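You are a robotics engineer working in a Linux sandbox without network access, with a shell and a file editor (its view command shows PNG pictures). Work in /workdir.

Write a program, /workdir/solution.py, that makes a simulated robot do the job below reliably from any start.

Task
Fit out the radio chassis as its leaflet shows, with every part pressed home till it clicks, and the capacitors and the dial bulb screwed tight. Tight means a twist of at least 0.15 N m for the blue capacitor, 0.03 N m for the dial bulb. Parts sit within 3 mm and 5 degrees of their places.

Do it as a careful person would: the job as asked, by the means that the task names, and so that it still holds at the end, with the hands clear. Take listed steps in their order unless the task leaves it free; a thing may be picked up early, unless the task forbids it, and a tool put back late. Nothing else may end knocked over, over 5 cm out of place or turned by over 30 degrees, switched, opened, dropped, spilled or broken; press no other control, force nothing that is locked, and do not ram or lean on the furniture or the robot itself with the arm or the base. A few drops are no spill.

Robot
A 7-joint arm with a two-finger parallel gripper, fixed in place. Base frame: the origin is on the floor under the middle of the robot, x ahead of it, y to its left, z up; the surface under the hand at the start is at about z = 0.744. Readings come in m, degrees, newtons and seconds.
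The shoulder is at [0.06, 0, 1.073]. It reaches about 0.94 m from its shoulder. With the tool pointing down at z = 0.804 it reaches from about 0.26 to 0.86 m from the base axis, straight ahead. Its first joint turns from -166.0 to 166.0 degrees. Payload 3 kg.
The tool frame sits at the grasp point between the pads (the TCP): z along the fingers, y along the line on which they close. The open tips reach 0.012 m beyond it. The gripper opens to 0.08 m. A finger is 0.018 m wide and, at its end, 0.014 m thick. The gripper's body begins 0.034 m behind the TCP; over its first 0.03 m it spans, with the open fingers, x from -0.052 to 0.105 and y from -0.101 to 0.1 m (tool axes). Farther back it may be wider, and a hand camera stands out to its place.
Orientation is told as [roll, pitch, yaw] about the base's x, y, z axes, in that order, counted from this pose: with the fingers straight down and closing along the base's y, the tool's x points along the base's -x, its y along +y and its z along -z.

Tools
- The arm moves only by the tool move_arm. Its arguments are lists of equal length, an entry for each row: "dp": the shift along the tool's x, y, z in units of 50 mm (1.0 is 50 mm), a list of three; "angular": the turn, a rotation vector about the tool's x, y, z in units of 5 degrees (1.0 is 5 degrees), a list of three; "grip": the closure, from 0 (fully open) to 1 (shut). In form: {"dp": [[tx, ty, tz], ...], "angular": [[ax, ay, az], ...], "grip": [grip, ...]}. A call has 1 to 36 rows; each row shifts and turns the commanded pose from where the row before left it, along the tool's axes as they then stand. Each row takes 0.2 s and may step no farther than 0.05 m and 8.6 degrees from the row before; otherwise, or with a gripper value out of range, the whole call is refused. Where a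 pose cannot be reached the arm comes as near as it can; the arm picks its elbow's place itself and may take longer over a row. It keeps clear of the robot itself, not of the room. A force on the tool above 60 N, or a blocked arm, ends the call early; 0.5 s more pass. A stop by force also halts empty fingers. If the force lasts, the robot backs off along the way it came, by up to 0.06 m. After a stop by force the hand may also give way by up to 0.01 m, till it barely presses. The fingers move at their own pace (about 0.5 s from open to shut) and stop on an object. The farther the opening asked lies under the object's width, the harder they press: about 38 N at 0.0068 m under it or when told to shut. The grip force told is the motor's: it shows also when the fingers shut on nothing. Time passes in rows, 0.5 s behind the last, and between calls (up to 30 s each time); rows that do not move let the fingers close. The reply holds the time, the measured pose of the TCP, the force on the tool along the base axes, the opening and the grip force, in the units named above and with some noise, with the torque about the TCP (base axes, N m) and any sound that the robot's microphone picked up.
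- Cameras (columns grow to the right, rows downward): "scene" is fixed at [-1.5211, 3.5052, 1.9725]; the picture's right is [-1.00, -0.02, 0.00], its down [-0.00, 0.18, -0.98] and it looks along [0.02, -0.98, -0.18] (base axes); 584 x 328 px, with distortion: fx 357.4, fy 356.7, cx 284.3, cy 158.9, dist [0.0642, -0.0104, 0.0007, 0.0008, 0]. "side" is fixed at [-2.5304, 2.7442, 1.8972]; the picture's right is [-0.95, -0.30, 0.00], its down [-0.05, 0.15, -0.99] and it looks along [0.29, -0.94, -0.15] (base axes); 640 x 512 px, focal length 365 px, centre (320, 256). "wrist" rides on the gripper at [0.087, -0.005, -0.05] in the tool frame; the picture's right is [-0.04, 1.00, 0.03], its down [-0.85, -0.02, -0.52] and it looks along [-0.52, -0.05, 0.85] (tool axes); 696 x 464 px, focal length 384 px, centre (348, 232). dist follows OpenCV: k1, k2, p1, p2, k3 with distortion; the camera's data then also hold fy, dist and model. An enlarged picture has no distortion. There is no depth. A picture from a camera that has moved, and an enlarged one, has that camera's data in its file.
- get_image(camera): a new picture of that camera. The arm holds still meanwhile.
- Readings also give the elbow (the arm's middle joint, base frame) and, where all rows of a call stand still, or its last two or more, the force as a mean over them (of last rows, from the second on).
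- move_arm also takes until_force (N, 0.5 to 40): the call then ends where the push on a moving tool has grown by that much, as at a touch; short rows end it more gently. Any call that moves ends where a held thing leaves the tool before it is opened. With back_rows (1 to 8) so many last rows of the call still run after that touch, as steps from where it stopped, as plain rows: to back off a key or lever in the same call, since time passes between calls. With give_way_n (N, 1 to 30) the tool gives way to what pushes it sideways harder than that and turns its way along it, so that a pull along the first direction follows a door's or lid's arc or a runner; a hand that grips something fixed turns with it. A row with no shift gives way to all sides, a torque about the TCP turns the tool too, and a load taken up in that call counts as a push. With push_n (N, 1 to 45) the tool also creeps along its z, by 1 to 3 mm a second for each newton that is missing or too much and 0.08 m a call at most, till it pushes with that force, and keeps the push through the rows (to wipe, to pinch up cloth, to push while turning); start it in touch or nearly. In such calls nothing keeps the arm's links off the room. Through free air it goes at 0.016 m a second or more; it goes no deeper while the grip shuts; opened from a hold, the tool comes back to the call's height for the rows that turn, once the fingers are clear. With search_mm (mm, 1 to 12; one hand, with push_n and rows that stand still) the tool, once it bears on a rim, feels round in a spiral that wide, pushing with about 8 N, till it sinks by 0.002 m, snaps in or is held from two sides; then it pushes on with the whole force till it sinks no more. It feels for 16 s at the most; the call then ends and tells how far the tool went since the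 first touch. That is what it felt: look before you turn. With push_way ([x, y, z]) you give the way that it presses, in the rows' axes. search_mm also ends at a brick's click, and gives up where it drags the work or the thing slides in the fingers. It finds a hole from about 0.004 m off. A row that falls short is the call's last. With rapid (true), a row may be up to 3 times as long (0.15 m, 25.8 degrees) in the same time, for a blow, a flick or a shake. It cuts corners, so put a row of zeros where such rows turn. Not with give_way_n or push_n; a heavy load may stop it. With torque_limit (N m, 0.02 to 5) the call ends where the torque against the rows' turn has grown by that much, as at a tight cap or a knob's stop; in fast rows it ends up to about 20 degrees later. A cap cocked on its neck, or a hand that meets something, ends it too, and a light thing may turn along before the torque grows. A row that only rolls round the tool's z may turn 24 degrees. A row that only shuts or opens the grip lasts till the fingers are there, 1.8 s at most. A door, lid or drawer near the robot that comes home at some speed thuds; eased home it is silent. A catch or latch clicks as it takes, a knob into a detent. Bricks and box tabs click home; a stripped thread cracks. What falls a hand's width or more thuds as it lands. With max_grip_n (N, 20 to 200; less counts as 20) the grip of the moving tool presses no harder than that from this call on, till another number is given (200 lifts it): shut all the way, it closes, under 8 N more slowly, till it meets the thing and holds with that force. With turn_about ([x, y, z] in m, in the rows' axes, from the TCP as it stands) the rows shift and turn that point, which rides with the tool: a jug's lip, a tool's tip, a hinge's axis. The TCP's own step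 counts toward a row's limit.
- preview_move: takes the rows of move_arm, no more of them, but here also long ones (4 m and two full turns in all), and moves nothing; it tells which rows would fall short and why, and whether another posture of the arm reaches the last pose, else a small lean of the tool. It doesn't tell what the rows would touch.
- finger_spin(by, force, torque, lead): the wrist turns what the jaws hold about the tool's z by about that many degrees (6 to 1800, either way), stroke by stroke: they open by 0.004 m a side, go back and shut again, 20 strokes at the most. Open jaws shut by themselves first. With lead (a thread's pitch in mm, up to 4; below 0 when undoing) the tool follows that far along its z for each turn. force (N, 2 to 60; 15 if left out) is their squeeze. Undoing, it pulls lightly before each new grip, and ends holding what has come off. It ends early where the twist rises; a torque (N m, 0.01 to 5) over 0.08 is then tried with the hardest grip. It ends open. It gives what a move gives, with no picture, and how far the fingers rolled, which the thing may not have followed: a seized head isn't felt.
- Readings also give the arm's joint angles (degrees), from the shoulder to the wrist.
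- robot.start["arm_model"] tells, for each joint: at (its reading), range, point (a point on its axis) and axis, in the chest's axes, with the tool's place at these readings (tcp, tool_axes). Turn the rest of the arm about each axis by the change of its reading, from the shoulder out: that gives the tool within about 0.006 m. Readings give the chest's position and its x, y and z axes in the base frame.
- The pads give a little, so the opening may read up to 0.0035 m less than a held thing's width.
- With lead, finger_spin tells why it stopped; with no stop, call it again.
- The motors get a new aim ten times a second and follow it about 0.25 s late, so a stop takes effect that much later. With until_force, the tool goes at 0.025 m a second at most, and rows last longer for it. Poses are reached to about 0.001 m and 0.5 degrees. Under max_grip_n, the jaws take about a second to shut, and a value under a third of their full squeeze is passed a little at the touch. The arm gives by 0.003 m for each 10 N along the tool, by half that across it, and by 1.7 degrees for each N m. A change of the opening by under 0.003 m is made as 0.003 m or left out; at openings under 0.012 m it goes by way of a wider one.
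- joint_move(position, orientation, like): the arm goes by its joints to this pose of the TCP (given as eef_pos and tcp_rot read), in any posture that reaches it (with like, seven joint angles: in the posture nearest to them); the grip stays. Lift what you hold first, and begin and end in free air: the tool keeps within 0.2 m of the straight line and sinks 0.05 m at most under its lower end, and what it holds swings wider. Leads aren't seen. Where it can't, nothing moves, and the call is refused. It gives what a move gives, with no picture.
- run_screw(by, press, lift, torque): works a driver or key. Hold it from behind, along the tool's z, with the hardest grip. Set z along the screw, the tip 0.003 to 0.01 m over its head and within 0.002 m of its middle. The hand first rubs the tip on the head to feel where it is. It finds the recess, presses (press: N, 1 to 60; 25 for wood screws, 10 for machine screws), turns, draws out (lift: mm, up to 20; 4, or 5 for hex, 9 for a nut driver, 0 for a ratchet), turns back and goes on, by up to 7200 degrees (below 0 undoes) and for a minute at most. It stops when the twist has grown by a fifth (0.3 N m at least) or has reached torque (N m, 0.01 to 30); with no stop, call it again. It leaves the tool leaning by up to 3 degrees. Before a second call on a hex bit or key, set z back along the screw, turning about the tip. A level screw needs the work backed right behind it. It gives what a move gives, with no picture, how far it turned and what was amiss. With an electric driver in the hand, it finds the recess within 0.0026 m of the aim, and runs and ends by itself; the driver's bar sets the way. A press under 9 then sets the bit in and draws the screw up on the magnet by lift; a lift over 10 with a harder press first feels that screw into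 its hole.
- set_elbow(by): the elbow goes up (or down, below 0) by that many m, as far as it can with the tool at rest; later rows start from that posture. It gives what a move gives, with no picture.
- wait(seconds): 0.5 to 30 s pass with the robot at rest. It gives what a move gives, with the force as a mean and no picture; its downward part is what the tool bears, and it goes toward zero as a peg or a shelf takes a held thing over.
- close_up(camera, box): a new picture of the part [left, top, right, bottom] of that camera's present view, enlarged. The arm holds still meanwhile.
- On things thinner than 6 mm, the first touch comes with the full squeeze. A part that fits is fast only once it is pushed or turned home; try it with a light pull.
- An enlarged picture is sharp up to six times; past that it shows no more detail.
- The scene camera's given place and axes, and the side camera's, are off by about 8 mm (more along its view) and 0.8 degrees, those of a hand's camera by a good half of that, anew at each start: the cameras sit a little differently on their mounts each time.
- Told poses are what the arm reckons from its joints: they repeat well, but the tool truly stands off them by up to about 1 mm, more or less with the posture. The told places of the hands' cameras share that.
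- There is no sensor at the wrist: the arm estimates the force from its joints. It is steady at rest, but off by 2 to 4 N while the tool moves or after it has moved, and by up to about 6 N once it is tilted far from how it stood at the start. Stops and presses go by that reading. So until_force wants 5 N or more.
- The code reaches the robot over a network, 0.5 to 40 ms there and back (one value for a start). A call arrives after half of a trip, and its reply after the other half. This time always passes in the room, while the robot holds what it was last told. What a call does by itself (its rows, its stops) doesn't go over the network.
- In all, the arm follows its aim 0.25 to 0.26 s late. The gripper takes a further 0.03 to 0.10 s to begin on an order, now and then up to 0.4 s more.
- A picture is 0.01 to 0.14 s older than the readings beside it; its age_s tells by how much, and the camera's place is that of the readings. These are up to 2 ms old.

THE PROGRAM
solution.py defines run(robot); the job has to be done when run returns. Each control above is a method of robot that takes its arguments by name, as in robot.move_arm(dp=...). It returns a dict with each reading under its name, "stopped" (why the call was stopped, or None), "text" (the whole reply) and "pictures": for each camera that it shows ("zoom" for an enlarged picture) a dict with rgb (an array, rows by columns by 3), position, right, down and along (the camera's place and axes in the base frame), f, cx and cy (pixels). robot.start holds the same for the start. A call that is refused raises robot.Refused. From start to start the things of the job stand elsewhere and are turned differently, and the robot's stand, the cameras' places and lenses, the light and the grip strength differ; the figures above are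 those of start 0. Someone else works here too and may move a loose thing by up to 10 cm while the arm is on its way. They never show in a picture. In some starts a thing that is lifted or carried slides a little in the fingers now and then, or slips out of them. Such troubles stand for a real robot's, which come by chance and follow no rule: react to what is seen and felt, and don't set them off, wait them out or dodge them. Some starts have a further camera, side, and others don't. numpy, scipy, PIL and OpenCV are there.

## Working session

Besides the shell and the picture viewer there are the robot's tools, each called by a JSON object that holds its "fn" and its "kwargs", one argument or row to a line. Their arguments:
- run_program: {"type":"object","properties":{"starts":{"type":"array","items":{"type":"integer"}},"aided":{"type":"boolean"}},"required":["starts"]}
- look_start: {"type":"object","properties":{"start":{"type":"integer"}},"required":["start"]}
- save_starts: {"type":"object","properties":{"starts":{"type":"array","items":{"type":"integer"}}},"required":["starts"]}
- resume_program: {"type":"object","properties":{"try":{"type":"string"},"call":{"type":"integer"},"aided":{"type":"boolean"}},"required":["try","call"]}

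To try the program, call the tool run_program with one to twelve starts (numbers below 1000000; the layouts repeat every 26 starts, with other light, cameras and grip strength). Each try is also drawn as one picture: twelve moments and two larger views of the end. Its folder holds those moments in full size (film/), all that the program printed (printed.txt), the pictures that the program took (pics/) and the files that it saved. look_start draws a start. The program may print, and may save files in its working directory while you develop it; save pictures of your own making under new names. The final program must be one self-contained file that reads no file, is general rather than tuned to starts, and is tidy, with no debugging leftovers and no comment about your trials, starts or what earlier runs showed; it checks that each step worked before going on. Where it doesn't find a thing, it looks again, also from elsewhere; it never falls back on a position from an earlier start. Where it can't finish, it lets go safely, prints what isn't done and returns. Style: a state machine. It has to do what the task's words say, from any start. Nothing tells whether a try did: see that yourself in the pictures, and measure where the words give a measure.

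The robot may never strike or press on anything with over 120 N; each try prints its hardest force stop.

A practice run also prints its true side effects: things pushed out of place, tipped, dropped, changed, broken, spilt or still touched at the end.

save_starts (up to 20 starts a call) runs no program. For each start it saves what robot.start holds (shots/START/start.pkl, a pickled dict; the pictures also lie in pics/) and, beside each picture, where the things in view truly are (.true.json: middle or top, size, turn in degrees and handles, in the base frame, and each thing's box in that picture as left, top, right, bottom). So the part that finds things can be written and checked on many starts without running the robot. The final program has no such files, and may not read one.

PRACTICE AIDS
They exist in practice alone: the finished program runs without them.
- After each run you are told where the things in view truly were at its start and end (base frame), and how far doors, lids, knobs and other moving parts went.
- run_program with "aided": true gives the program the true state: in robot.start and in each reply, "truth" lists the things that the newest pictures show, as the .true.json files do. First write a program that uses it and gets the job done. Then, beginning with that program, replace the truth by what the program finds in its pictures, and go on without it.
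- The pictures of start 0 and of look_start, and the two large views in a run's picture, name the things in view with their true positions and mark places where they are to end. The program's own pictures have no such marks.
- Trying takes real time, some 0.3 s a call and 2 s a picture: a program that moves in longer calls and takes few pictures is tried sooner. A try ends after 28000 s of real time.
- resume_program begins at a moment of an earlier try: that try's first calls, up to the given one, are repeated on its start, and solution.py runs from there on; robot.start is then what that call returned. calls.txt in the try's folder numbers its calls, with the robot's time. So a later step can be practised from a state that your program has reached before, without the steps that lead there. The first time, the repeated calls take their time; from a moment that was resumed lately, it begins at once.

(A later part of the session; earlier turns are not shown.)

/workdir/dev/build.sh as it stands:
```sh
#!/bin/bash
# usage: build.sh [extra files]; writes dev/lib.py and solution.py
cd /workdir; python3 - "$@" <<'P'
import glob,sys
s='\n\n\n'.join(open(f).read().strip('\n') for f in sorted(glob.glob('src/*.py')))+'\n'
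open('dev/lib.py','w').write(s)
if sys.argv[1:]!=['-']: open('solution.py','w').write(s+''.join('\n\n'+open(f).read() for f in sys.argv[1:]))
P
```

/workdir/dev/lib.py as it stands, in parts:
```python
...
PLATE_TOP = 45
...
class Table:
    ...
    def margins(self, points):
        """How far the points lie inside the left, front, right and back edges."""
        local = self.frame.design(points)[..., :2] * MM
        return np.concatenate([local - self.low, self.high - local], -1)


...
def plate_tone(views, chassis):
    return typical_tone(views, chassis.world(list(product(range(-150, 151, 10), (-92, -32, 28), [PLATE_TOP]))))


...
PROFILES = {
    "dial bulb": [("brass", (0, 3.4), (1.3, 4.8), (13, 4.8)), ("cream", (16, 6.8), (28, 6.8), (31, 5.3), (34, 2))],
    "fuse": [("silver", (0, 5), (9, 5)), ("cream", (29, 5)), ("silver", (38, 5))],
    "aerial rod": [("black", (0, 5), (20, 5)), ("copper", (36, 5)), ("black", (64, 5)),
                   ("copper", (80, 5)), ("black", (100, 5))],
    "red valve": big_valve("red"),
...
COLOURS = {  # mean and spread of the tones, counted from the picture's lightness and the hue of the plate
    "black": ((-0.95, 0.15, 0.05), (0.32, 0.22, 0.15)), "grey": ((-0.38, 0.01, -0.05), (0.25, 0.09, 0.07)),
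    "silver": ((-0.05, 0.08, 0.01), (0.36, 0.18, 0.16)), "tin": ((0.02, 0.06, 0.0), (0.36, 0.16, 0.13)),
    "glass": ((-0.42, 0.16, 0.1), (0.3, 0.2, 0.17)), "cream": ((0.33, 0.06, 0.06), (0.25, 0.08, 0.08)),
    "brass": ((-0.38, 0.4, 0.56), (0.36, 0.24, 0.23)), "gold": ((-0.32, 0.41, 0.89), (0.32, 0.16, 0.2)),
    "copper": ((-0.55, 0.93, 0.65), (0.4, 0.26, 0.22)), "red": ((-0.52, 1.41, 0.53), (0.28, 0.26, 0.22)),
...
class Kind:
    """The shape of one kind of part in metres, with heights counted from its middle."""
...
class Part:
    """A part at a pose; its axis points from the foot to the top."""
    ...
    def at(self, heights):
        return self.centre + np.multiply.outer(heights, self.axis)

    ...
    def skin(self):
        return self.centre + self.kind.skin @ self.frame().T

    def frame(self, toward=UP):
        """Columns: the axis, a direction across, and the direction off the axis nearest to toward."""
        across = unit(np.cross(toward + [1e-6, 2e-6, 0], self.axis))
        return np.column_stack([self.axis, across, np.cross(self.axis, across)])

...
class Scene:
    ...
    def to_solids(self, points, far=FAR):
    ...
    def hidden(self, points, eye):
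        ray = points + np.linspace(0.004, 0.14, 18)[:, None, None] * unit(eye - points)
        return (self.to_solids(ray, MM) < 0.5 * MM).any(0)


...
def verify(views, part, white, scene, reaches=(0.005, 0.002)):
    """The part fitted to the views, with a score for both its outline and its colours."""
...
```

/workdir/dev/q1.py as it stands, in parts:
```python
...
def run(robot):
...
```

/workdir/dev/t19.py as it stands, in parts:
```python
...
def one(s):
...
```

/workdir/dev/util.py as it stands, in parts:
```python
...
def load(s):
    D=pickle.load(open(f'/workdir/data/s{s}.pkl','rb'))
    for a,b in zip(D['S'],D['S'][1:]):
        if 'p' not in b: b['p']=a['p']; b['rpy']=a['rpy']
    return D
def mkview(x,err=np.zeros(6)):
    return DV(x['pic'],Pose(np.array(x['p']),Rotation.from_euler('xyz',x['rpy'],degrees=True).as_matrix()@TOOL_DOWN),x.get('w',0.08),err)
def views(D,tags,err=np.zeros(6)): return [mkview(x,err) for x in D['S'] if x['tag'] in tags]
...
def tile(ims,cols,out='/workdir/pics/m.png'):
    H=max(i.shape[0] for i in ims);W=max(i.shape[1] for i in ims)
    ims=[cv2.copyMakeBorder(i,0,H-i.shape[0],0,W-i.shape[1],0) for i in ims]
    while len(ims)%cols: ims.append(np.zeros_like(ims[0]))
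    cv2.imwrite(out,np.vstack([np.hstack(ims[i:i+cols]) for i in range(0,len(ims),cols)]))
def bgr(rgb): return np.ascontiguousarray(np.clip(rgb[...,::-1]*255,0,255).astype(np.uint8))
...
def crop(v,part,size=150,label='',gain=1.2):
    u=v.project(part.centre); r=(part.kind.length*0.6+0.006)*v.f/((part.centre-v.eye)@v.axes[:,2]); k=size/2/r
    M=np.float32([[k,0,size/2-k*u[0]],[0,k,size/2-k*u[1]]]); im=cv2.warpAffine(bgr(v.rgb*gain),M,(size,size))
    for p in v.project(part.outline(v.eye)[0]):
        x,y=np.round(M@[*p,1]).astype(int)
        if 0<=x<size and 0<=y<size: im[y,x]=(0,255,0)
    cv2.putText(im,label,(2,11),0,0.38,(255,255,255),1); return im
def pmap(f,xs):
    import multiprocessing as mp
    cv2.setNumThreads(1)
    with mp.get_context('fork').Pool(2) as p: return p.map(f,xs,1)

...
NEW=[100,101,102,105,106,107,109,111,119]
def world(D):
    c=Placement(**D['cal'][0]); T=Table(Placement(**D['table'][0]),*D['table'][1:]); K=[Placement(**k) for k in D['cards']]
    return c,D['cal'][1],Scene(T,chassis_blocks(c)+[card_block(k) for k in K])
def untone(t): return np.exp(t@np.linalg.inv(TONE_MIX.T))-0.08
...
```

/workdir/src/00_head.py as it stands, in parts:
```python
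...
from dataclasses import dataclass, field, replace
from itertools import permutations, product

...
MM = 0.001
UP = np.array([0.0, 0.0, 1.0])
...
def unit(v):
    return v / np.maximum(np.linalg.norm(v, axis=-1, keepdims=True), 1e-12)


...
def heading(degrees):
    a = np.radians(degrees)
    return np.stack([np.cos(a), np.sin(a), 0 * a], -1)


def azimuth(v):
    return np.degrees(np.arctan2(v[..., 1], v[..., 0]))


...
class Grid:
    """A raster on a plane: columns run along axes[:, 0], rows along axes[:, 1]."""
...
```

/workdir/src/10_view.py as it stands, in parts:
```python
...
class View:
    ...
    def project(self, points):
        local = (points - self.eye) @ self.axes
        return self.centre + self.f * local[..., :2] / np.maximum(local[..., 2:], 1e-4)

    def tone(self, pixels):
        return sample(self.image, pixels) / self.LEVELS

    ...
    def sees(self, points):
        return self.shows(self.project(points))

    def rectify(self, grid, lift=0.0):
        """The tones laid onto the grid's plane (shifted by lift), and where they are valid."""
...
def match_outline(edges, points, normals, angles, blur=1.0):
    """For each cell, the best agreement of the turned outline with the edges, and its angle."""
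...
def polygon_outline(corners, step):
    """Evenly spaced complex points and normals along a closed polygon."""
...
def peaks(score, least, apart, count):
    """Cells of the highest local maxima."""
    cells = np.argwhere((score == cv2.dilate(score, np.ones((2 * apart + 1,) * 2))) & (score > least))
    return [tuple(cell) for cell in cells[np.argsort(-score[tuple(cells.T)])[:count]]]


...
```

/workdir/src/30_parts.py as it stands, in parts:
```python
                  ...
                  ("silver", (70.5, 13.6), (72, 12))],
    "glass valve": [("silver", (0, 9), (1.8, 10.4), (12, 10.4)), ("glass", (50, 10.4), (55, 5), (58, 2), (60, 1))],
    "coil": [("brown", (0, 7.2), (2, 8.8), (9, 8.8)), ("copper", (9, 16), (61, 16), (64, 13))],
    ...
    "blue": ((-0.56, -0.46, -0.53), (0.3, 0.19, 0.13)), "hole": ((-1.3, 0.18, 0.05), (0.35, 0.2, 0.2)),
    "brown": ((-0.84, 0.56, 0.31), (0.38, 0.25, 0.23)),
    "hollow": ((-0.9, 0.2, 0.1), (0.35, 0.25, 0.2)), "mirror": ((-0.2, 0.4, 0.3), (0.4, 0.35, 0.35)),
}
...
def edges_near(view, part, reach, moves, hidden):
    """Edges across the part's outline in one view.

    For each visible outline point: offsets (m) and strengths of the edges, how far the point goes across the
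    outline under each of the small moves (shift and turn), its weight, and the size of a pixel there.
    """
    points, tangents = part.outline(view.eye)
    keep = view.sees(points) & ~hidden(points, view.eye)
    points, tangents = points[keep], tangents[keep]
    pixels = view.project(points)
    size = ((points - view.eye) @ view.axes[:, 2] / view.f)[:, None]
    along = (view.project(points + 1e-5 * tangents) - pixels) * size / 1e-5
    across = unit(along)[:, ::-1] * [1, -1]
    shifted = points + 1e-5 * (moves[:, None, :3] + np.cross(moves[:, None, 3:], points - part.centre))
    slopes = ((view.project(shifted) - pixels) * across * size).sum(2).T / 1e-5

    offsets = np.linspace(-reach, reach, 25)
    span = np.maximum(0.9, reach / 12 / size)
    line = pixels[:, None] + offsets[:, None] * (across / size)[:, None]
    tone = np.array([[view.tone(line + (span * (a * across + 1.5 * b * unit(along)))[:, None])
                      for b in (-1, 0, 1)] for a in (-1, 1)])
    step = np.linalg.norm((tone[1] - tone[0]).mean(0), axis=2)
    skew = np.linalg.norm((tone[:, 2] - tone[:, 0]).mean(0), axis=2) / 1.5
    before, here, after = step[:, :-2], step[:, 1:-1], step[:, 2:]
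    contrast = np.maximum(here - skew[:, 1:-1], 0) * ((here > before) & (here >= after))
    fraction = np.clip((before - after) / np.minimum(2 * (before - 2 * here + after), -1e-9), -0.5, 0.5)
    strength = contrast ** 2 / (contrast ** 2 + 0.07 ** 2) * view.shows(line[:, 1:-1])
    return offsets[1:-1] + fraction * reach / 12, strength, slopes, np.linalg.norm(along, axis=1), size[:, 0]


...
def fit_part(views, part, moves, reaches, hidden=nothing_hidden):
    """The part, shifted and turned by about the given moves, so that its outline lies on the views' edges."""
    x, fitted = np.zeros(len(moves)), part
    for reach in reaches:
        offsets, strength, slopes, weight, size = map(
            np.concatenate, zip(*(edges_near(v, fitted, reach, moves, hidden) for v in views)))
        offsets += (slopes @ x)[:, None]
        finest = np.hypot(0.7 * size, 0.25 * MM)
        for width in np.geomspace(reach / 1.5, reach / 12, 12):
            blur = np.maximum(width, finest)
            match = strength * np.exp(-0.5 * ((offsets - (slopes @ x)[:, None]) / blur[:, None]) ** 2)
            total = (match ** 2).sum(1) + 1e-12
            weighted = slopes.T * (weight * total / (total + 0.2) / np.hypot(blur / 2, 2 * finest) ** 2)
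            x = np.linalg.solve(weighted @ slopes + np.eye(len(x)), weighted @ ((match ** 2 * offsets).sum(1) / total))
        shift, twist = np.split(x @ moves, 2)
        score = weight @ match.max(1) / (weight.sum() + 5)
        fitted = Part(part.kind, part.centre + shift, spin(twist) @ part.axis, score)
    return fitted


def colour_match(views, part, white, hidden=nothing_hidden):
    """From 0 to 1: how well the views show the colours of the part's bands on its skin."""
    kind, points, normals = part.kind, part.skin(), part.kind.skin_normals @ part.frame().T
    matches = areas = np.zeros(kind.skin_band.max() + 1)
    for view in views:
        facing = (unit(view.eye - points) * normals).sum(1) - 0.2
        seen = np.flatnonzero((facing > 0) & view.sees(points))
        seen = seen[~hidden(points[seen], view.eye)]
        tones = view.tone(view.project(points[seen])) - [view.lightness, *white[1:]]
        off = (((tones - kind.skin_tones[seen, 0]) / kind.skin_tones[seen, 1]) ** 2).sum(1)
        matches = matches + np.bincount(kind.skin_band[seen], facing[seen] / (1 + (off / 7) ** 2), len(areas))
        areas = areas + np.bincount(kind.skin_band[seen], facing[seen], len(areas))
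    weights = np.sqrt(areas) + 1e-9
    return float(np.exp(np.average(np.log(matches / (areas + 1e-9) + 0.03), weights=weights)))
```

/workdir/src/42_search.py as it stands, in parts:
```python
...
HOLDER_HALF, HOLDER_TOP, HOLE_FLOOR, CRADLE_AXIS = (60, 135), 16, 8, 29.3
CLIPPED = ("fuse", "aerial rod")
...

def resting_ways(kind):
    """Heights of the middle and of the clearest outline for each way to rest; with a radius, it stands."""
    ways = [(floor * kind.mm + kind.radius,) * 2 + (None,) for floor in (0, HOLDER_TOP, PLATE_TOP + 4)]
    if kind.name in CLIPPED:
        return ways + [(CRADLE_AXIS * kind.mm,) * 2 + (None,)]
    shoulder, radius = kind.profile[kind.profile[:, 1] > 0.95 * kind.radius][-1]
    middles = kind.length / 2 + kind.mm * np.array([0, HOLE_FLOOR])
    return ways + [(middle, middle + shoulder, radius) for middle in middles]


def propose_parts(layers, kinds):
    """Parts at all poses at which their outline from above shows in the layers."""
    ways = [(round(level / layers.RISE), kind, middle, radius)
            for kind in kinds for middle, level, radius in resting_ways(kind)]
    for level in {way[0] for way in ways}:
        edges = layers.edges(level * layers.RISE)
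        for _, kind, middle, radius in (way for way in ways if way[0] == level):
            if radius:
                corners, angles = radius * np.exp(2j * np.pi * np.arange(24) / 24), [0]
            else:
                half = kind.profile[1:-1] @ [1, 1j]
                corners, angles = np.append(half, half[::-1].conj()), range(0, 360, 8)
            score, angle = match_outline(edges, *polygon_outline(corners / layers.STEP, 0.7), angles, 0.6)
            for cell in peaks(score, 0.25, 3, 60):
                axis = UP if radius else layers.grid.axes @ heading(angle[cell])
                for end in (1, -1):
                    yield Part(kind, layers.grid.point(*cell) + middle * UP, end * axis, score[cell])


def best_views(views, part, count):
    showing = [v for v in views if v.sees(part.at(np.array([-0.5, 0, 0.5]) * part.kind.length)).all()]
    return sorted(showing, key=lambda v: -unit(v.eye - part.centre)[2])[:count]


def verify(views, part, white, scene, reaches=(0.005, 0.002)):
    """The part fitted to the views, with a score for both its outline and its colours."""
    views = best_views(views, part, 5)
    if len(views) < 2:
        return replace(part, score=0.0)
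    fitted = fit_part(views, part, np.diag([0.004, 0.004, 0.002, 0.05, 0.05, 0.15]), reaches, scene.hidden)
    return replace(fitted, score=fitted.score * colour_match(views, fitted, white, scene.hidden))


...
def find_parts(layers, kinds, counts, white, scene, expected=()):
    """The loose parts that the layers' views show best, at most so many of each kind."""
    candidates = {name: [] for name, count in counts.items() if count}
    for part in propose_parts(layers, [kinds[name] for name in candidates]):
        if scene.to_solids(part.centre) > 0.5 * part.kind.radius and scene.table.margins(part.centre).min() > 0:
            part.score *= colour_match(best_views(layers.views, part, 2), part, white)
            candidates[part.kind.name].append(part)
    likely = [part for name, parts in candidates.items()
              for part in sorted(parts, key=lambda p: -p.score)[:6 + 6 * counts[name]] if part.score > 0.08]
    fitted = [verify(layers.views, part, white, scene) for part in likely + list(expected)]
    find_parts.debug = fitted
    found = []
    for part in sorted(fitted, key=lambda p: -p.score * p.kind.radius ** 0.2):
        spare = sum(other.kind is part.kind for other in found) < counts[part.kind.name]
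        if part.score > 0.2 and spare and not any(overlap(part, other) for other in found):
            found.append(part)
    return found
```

View /workdir/pics/n.png

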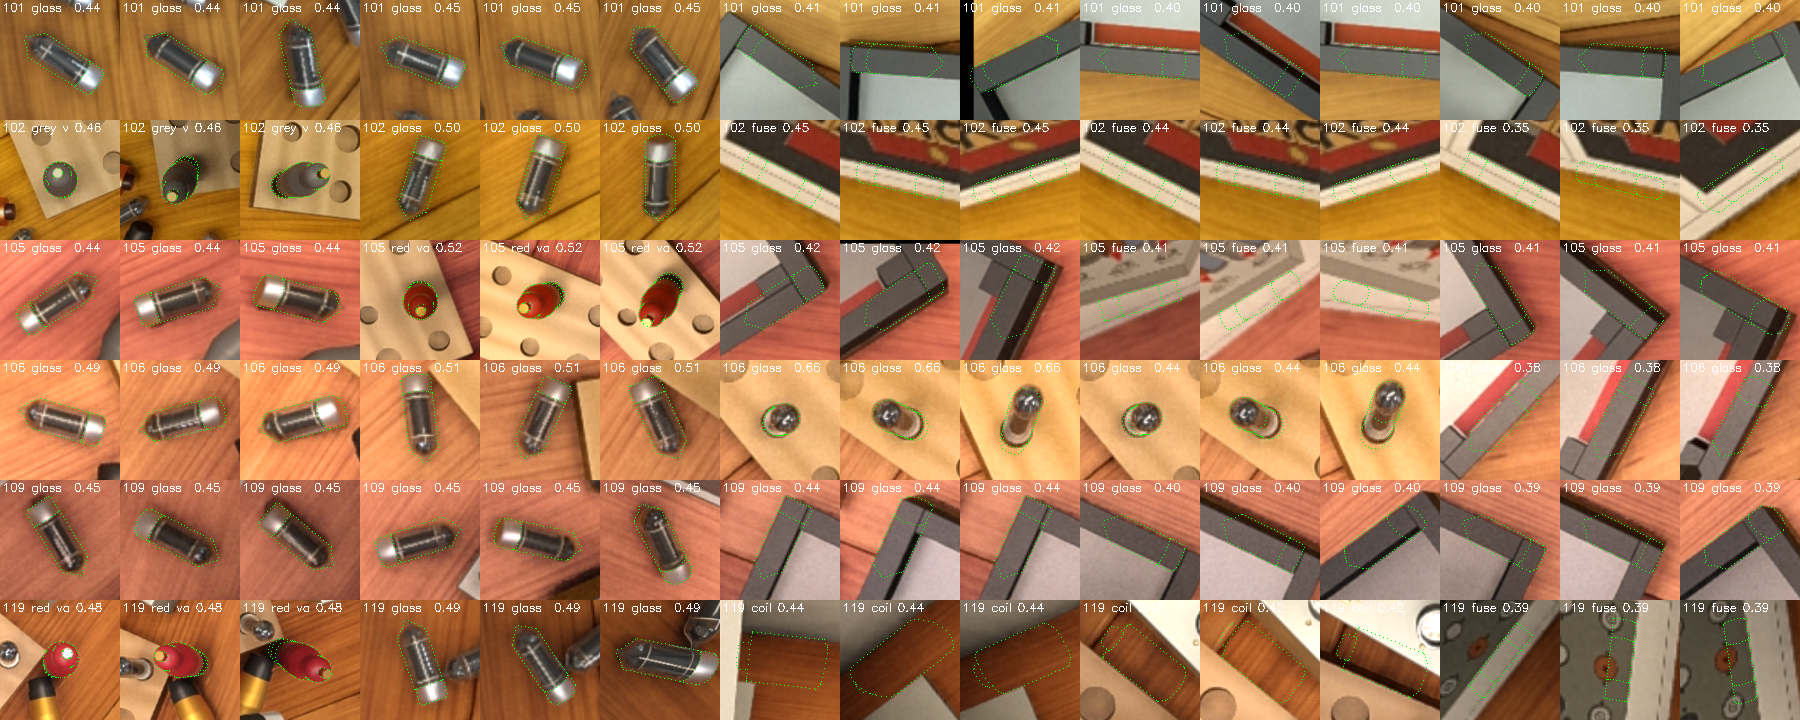

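```bash
cd /workdir && cat > dev/t20.py <<'P'
from util import *
ims=[]
for s in (100,101,107,111):
    D=load(s); c,e,sc=world(D); F=pickle.load(open(f'data/found{s}.pkl','rb'))[0]; V=views(D,['close'],e)
    for n,p,a,_ in [f for f in F if f[0]=='glass valve' and abs(f[2][2])<.3][:2]:
        P=Part(Kind(n,c.scale),p,a); v=min([v for v in V if v.sees(P.skin()).all() and np.linalg.norm(v.eye-p)<.28],key=lambda v:abs(unit(v.eye-p)@a))
        g=Grid(P.at(-P.kind.length/2),P.frame(v.eye-p),np.array((-5,65))*P.kind.mm,np.array((-15,15))*P.kind.mm,P.kind.mm/6)
        im=bgr(untone(v.rectify(g)[0])*1.4); im[::4,30::60]=(0,255,0); im[30::60,::4]=(0,255,0); ims.append(im)
tile(ims,4)
P
python3 dev/t20.py
```

```text
(no output)
```

View /workdir/pics/m.png

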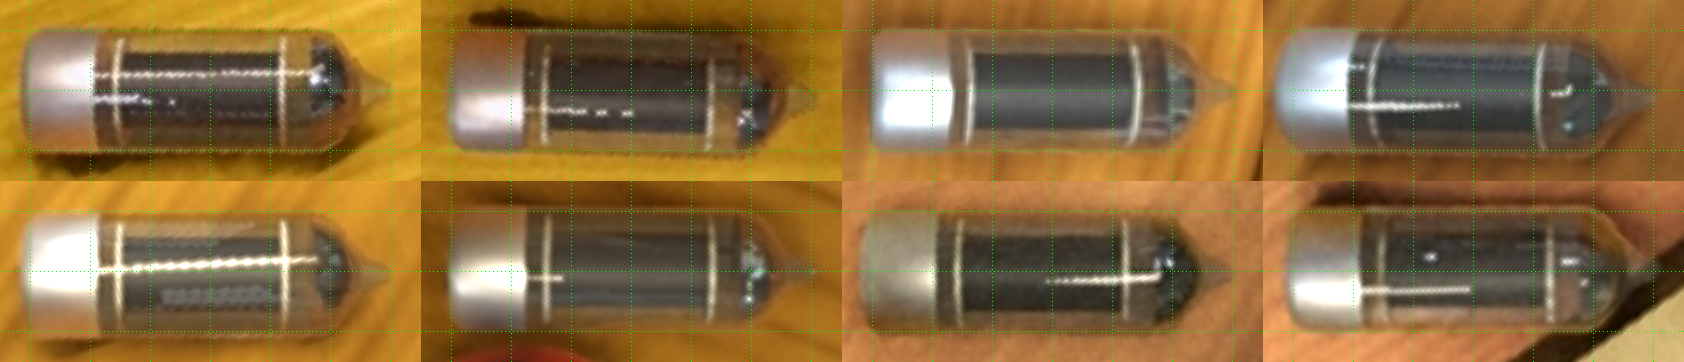

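```bash
cd /workdir && python3 - <<'P'
s=open('src/30_parts.py').read()
s=s.replace('''("glass", (50, 10.4), (55, 5), (58, 2), (60, 1))],''','''("glass", (16, 10.4)),
                    ("anode", (43.5, 10.4)), ("glass", (49.5, 10.4), (53, 8), (56, 3), (60, 1))],''')
s=s.replace('''    "brown": ((-0.84, 0.56, 0.31), (0.38, 0.25, 0.23)),
''','''    "brown": ((-0.84, 0.56, 0.31), (0.38, 0.25, 0.23)), "anode": ((-0.55, 0.1, 0.05), (0.25, 0.18, 0.15)),
''')
s=s.replace('''    outline under each of the small moves (shift and turn), its weight, and the size of a pixel there.
''','''    outline under each of the small moves (shift and turn), its weight on each of the outline's four sides,
    and the size of a pixel there.
''')
s=s.replace('''    return offsets[1:-1] + fraction * reach / 12, strength, slopes, np.linalg.norm(along, axis=1), size[:, 0]
''','''    height, aside, _ = ((points - part.centre) @ part.frame(view.eye - part.centre)).T
    side = np.where(np.abs(tangents @ part.axis) < 0.8, height > 0, 2 + (aside > 0))
    weights = np.eye(4)[side] * np.linalg.norm(along, axis=1, keepdims=True)
    return offsets[1:-1] + fraction * reach / 12, strength, slopes, weights, size[:, 0]
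''')
s=s.replace("offsets, strength, slopes, weight, size = map(","offsets, strength, slopes, sides, size = map(")
s=s.replace("        finest = np.hypot(0.7 * size, 0.25 * MM)\n","        weight, finest = sides.sum(1), np.hypot(0.7 * size, 0.25 * MM)\n")
s=s.replace('''        score = weight @ match.max(1) / (weight.sum() + 5)
''','''        overall = match.max(1) @ weight / (weight.sum() + 5)
        score = 1 / np.mean((sides.sum(0) + 4) / (match.max(1) @ sides + 4 * overall + 1e-9))
''')
a=s.index('def colour_match')
s=s[:a]+'''def colour_match(views, part, white, hidden=nothing_hidden):
    """From 0 to 1: how well the views show the colours of the part's bands on its skin."""
    kind, frame = part.kind, part.frame()
    points, normals = part.centre + kind.skin @ frame.T, kind.skin_normals @ frame.T
    matches = areas = np.zeros(kind.skin_band.max() + 1)
    for view in views:
        facing = (unit(view.eye - points) * normals).sum(1) - 0.2
        seen = np.flatnonzero(facing > 0)
        seen = seen[view.sees(points[seen]) & ~hidden(points[seen], view.eye)]
        off = view.tone(view.project(points[seen])) - [view.lightness, *white[1:]] - kind.skin_tones[seen, 0]
        off[:, 0] = 1.25 * (off[:, 0] - 0.6 * off[:, 0].sum() / (len(off) + 1))
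        match = 1 / (1 + (((off / kind.skin_tones[seen, 1]) ** 2).sum(1) / 7) ** 2)
        matches = matches + np.bincount(kind.skin_band[seen], facing[seen] * match, len(areas))
        areas = areas + np.bincount(kind.skin_band[seen], facing[seen], len(areas))
    return float(np.exp(np.average(np.log(matches / (areas + 1e-9) + 0.03), weights=np.sqrt(areas) + 1e-9)))
'''
open('src/30_parts.py','w').write(s)
s=open('src/42_search.py').read()
a=s.index('def resting_ways'); b=s.index('def best_views')
s=s[:a]+'''def resting_ways(kind):
    """For each way to rest: the top that bears the part, the heights of its middle and of its clearest outline,
    and that outline's radius if the part stands."""
    ways = [(top, floor * kind.mm + kind.radius, floor * kind.mm + kind.radius, None)
            for top, floor in ((0, 0), (HOLDER_TOP, HOLDER_TOP), (PLATE_TOP, PLATE_TOP + 4))]
    if kind.name in CLIPPED:
        return ways + [(HOLDER_TOP, CRADLE_AXIS * kind.mm, CRADLE_AXIS * kind.mm, None)]
    shoulder, radius = kind.profile[kind.profile[:, 1] > 0.95 * kind.radius][-1]
    for top, floor in ((0, 0), (HOLDER_TOP, HOLE_FLOOR), (HOLDER_TOP, HOLDER_TOP)):
        middle = floor * kind.mm + kind.length / 2
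        ways.append((top, middle, middle + shoulder, radius))
    return ways


def propose_parts(layers, kinds, scene):
    """Parts at all poses at which their outline from above shows in the layers."""
    points, mm = layers.grid.points(), kinds[0].mm
    tops = np.select([scene.table.margins(points).min(-1) < 0]
                     + [scene.to_solids(points + UP * height * mm, MM) < 0 for height in (70, 30, 8, 0.1)],
                     [-1, -1, PLATE_TOP, HOLDER_TOP, -1])
    ways = [(round(level / layers.RISE), kind, top, middle, radius)
            for kind in kinds for top, middle, level, radius in resting_ways(kind)]
    for level in {way[0] for way in ways}:
        edges = layers.edges(level * layers.RISE)
        for _, kind, top, middle, radius in (way for way in ways if way[0] == level):
            if radius:
                corners, angles = radius * np.exp(2j * np.pi * np.arange(24) / 24), [0]
            else:
                half = kind.profile[1:-1] @ [1, 1j]
                corners, angles = np.append(half, half[::-1].conj()), range(0, 360, 8)
            score, angle = match_outline(edges, *polygon_outline(corners / layers.STEP, 0.7), angles, 0.6)
            for cell in peaks(score * (tops == top), 0.25, 3, 30):
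                axis = UP if radius else layers.grid.axes @ heading(angle[cell])
                for end in (1, -1):
                    yield Part(kind, points[cell] + middle * UP, end * axis, score[cell])


'''+s[b:]
s=s.replace('''    showing = [v for v in views if v.sees(part.at(np.array([-0.5, 0, 0.5]) * part.kind.length)).all()]
    return sorted(showing, key=lambda v: -unit(v.eye - part.centre)[2])[:count]
''','''    """The steepest views that show the whole part."""
    order = np.argsort(-unit(np.reshape([v.eye for v in views], (-1, 3)) - part.centre)[:, 2])
    points = part.at(np.array([-0.5, 0, 0.5]) * part.kind.length)
    return list(islice((views[i] for i in order if views[i].sees(points).all()), count))
''')
s=s.replace('''    fitted = fit_part(views, part, np.diag([0.004, 0.004, 0.002, 0.05, 0.05, 0.15]), reaches, scene.hidden)
''','''    spread = [0.004, 0.004, 0.0002, 0.01, 0.01, 0] if abs(part.axis[2]) > 0.95 else [0.004, 0.004, 0.002, 0.05, 0.05, 0.15]
    fitted = fit_part(views, part, np.diag(spread), reaches, scene.hidden)
''')
s=s.replace('''    for part in propose_parts(layers, [kinds[name] for name in candidates]):
        if scene.to_solids(part.centre) > 0.5 * part.kind.radius and scene.table.margins(part.centre).min() > 0:
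            part.score *= colour_match(best_views(layers.views, part, 2), part, white)
            candidates[part.kind.name].append(part)
''','''    for part in propose_parts(layers, [kinds[name] for name in candidates], scene):
        part.score *= colour_match(best_views(layers.views, part, 3)[::2], part, white)
        candidates[part.kind.name].append(part)
''')
open('src/42_search.py','w').write(s)
s=open('src/00_head.py').read().replace("import permutations","import islice, permutations"); open('src/00_head.py','w').write(s)
P
dev/build.sh -; export OMP_NUM_THREADS=1; python3 dev/t19.py; PYTHONPATH=dev python3 -c "
import cProfile,pstats,t19
cProfile.run('t19.one(100)','/tmp/p');pstats.Stats('/tmp/p').sort_stats('cumtime').print_stats(16)" 2>&1 | tail -18 | cut -c1-130
```

```text
101 1+14s | H2/-0 | H1/-0 | low glass valve 0.41 | low glass valve 0.43 | bg coil 0.29 | rival red valve gold valve 0.50
100 1+14s | H1/-0 | H1/-0 | low glass valve 0.43 | low glass valve 0.48 | bg coil 0.26 | rival dial bulb glass valve 0.60
105 1+13s | H1/-0 | H1/-0 | low glass valve 0.39 | low glass valve 0.39 | bg screening can 0.23 | rival coil red valve 0.56
102 1+13s | H1/1 | H1/-0 | low glass valve 0.44 | low grey valve 0.44 | bg coil 0.30 | rival dial bulb glass valve 0.62
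106 1+14s | H1/-1 | H1/0 | low glass valve 0.39 | low glass valve 0.45 | bg coil 0.24 | rival dial bulb glass valve 0.61
107 1+14s | H1/0 | H0/-1 | low glass valve 0.42 | low glass valve 0.43 | bg screening can 0.22 | rival dial bulb glass valve 0.53
111 1+13s | H2/-1 | H1/0 | low glass valve 0.39 | low glass valve 0.40 | bg screening can 0.27 | rival coil red valve 0.44
109 1+14s | H1/0 | H1/0 | low glass valve 0.40 | low glass valve 0.40 | bg coil 0.27 | rival dial bulb glass valve 0.64
119 1+13s | H1/-0 | H1/1 | low glass valve 0.43 | low red valve 0.45 | bg coil 0.34 | rival dial bulb glass valve 0.67
Traceback (most recent call last):
  File "<string>", line 2, in <module>
    import cProfile,pstats,t19
  File "/workdir/dev/t19.py", line 1, in <module>
    from util import *
  File "/workdir/dev/util.py", line 5, in <module>
    from lib import *
  File "/workdir/dev/lib.py", line 5, in <module>
    import cv2
ModuleNotFoundError: No module named 'cv2'
```

```bash
cd /workdir && cat > dev/t21.py <<'P'
from util import *
def one(s):
    D=load(s); c,e,sc=world(D); F,H=pickle.load(open(f'data/found{s}.pkl','rb')); sc.solids+=H; K={n:Kind(n,c.scale) for n in PROFILES}
    w=plate_tone(views(D,['cal'],e),c); out=[];cols=[];ims=[]
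    for n,p,a,s0 in F:
        X=[x for x in D['S'] if x['tag']=='close' and np.linalg.norm(x['target']-p)<0.01]; V=[mkview(x,e) for x in X]
        A,B=sorted([verify(V,Part(K[n],p,d*a),w,sc,(0.005,0.002,0.0015)) for d in (1,-1)],key=lambda p:-p.score)
        t=[t for t in D['T'] if t['centre']==X[0]['target']][0]
        out.append((n,abs(a[2])>.7,s0,A.score,B.score/A.score,*((A.centre-X[0]['target'])@A.frame()*1000),A.axis@a>0,np.degrees(np.arcsin(A.axis[2])),(azimuth(A.axis)-t['yaw']+90)%180-90))
        if n=='screening can': ims.append((B.score/A.score,[crop(v,A,120,f'{s} {A.score:.2f} {B.score:.2f}',1.5) for v in V]))
        P=A.skin(); N=A.kind.skin_normals@A.frame().T
        for v in V:
            m=((unit(v.eye-P)*N).sum(1)>0.3)&v.sees(P)&~sc.hidden(P,v.eye); t=v.tone(v.project(P))-[v.lightness,*w[1:]]
            for col in COLOURS:
                k=m&(A.kind.skin_tones==COLOURS[col]).all((1,2))
                if k.any(): cols.append((n,col,t[k]))
    return out,cols,ims
R=pmap(one,NEW); O=sum((r[0] for r in R),[]); C=sum((r[1] for r in R),[]); I=sorted(sum((r[2] for r in R),[]),key=lambda x:-x[0])
tile(sum((i[1] for i in I[:20]),[]),15)
for n in PROFILES:
  for up in (0,1):
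    r=np.array([o[2:] for o in O if o[0]==n and o[1]==up],float)
    if len(r): print(f'{n:14s}',up,len(r),'far',np.percentile(r[:,0],[0,50]).round(2),'near',np.percentile(r[:,1],[0,50]).round(2),'end',np.percentile(r[:,2],[50,100]).round(2),'err',r[:,3:6].mean(0).round(1),np.abs(r[:,3:6]).max(0).round(1),'same',r[:,6].mean().round(2),'pitch',r[:,7].min().round(1),r[:,7].max().round(1),'yaw',np.abs(r[:,8]).max().round(1))
for n in ('glass valve','screening can','coil','capacitor','dial bulb'):
    for col in sorted({o[1] for o in C if o[0]==n}):
        t=np.concatenate([o[2] for o in C if o[:2]==(n,col)]); q=np.percentile(t,[16,50,84],axis=0)
        print(f'{n:14s}{col:8s}',q[1].round(2),((q[2]-q[0])/2).round(2))
P
export OMP_NUM_THREADS=1; python3 dev/t21.py
```

```text
dial bulb      0 9 far [0.6  0.72] near [0.61 0.7 ] end [0.16 0.22] err [0.1 0.1 0.2] [1.2 0.7 1. ] same 1.0 pitch 1.4 2.8 yaw 1.1
fuse           0 9 far [0.5  0.55] near [0.61 0.66] end [1. 1.] err [0.  0.3 0.2] [1.  0.9 1. ] same 0.22 pitch -0.6 0.8 yaw 0.6
aerial rod     0 9 far [0.63 0.69] near [0.64 0.69] end [1. 1.] err [-0.1 -0.2 -0.4] [0.8 1.  1.8] same 0.44 pitch -0.1 0.2 yaw 0.4
red valve      0 7 far [0.56 0.62] near [0.57 0.59] end [0.15 0.16] err [-0.6 -0.  -0.7] [1.3 0.8 1.4] same 1.0 pitch 3.0 3.8 yaw 67.4
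red valve      1 2 far [0.45 0.46] near [0.44 0.44] end [0.15 0.18] err [-0.2 -0.1 -0.1] [0.3 0.1 0.3] same 1.0 pitch 89.7 89.8 yaw 30.3
gold valve     0 9 far [0.54 0.62] near [0.55 0.63] end [0.15 0.2 ] err [ 0.2  0.4 -0.6] [0.7 1.3 1.4] same 1.0 pitch 2.2 3.7 yaw 67.8
grey valve     0 8 far [0.62 0.65] near [0.64 0.67] end [0.23 0.31] err [-0.   0.2 -0.3] [0.4 0.8 1.3] same 1.0 pitch 2.6 3.7 yaw 67.7
grey valve     1 1 far [0.44 0.44] near [0.45 0.45] end [0.41 0.41] err [-1.2  0.5  1.2] [1.2 0.5 1.2] same 1.0 pitch 89.9 89.9 yaw 79.9
capacitor      0 18 far [0.45 0.62] near [0.53 0.67] end [0.54 0.69] err [-0.3 -0.1 -0.8] [1.  0.8 1.7] same 1.0 pitch -0.8 0.2 yaw 89.9
glass valve    0 24 far [0.39 0.44] near [0.42 0.51] end [0.59 0.68] err [-0.2  0.2 -0.8] [1.1 1.4 2.9] same 1.0 pitch -4.6 0.6 yaw 89.8
glass valve    1 3 far [0.39 0.43] near [0.39 0.4 ] end [0.83 0.84] err [ 0.  -0.2 -0.6] [0.6 1.1 1.5] same 1.0 pitch 88.9 89.3 yaw 52.5
coil           0 16 far [0.53 0.61] near [0.57 0.64] end [0.37 0.51] err [-0.  -0.1 -0.5] [0.9 1.2 1.4] same 1.0 pitch -1.5 0.9 yaw 89.8
coil           1 2 far [0.52 0.52] near [0.53 0.57] end [0.46 0.5 ] err [-0.4 -0.1  0.2] [0.4 0.2 0.3] same 1.0 pitch 89.9 89.9 yaw 57.2
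screening can  0 27 far [0.49 0.64] near [0.52 0.6 ] end [0.76 0.88] err [-0.1  0.1 -0.7] [1.  0.7 2. ] same 1.0 pitch 0.1 1.3 yaw 0.6
glass valve   anode    [-0.4   0.19  0.11] [0.21 0.21 0.17]
glass valve   glass    [-0.36  0.29  0.19] [0.21 0.21 0.18]
glass valve   silver   [-0.03  0.13  0.06] [0.29 0.2  0.17]
screening can tin      [0.11 0.09 0.02] [0.32 0.18 0.13]
coil          brown    [-0.82  0.56  0.27] [0.38 0.2  0.19]
coil          copper   [-0.43  0.94  0.61] [0.36 0.23 0.22]
capacitor     blue     [-0.48 -0.42 -0.47] [0.21 0.2  0.1 ]
capacitor     silver   [-0.    0.08 -0.01] [0.31 0.17 0.13]
dial bulb     brass    [-0.29  0.46  0.55] [0.31 0.2  0.16]
dial bulb     cream    [0.38 0.08 0.1 ] [0.23 0.07 0.07]
```

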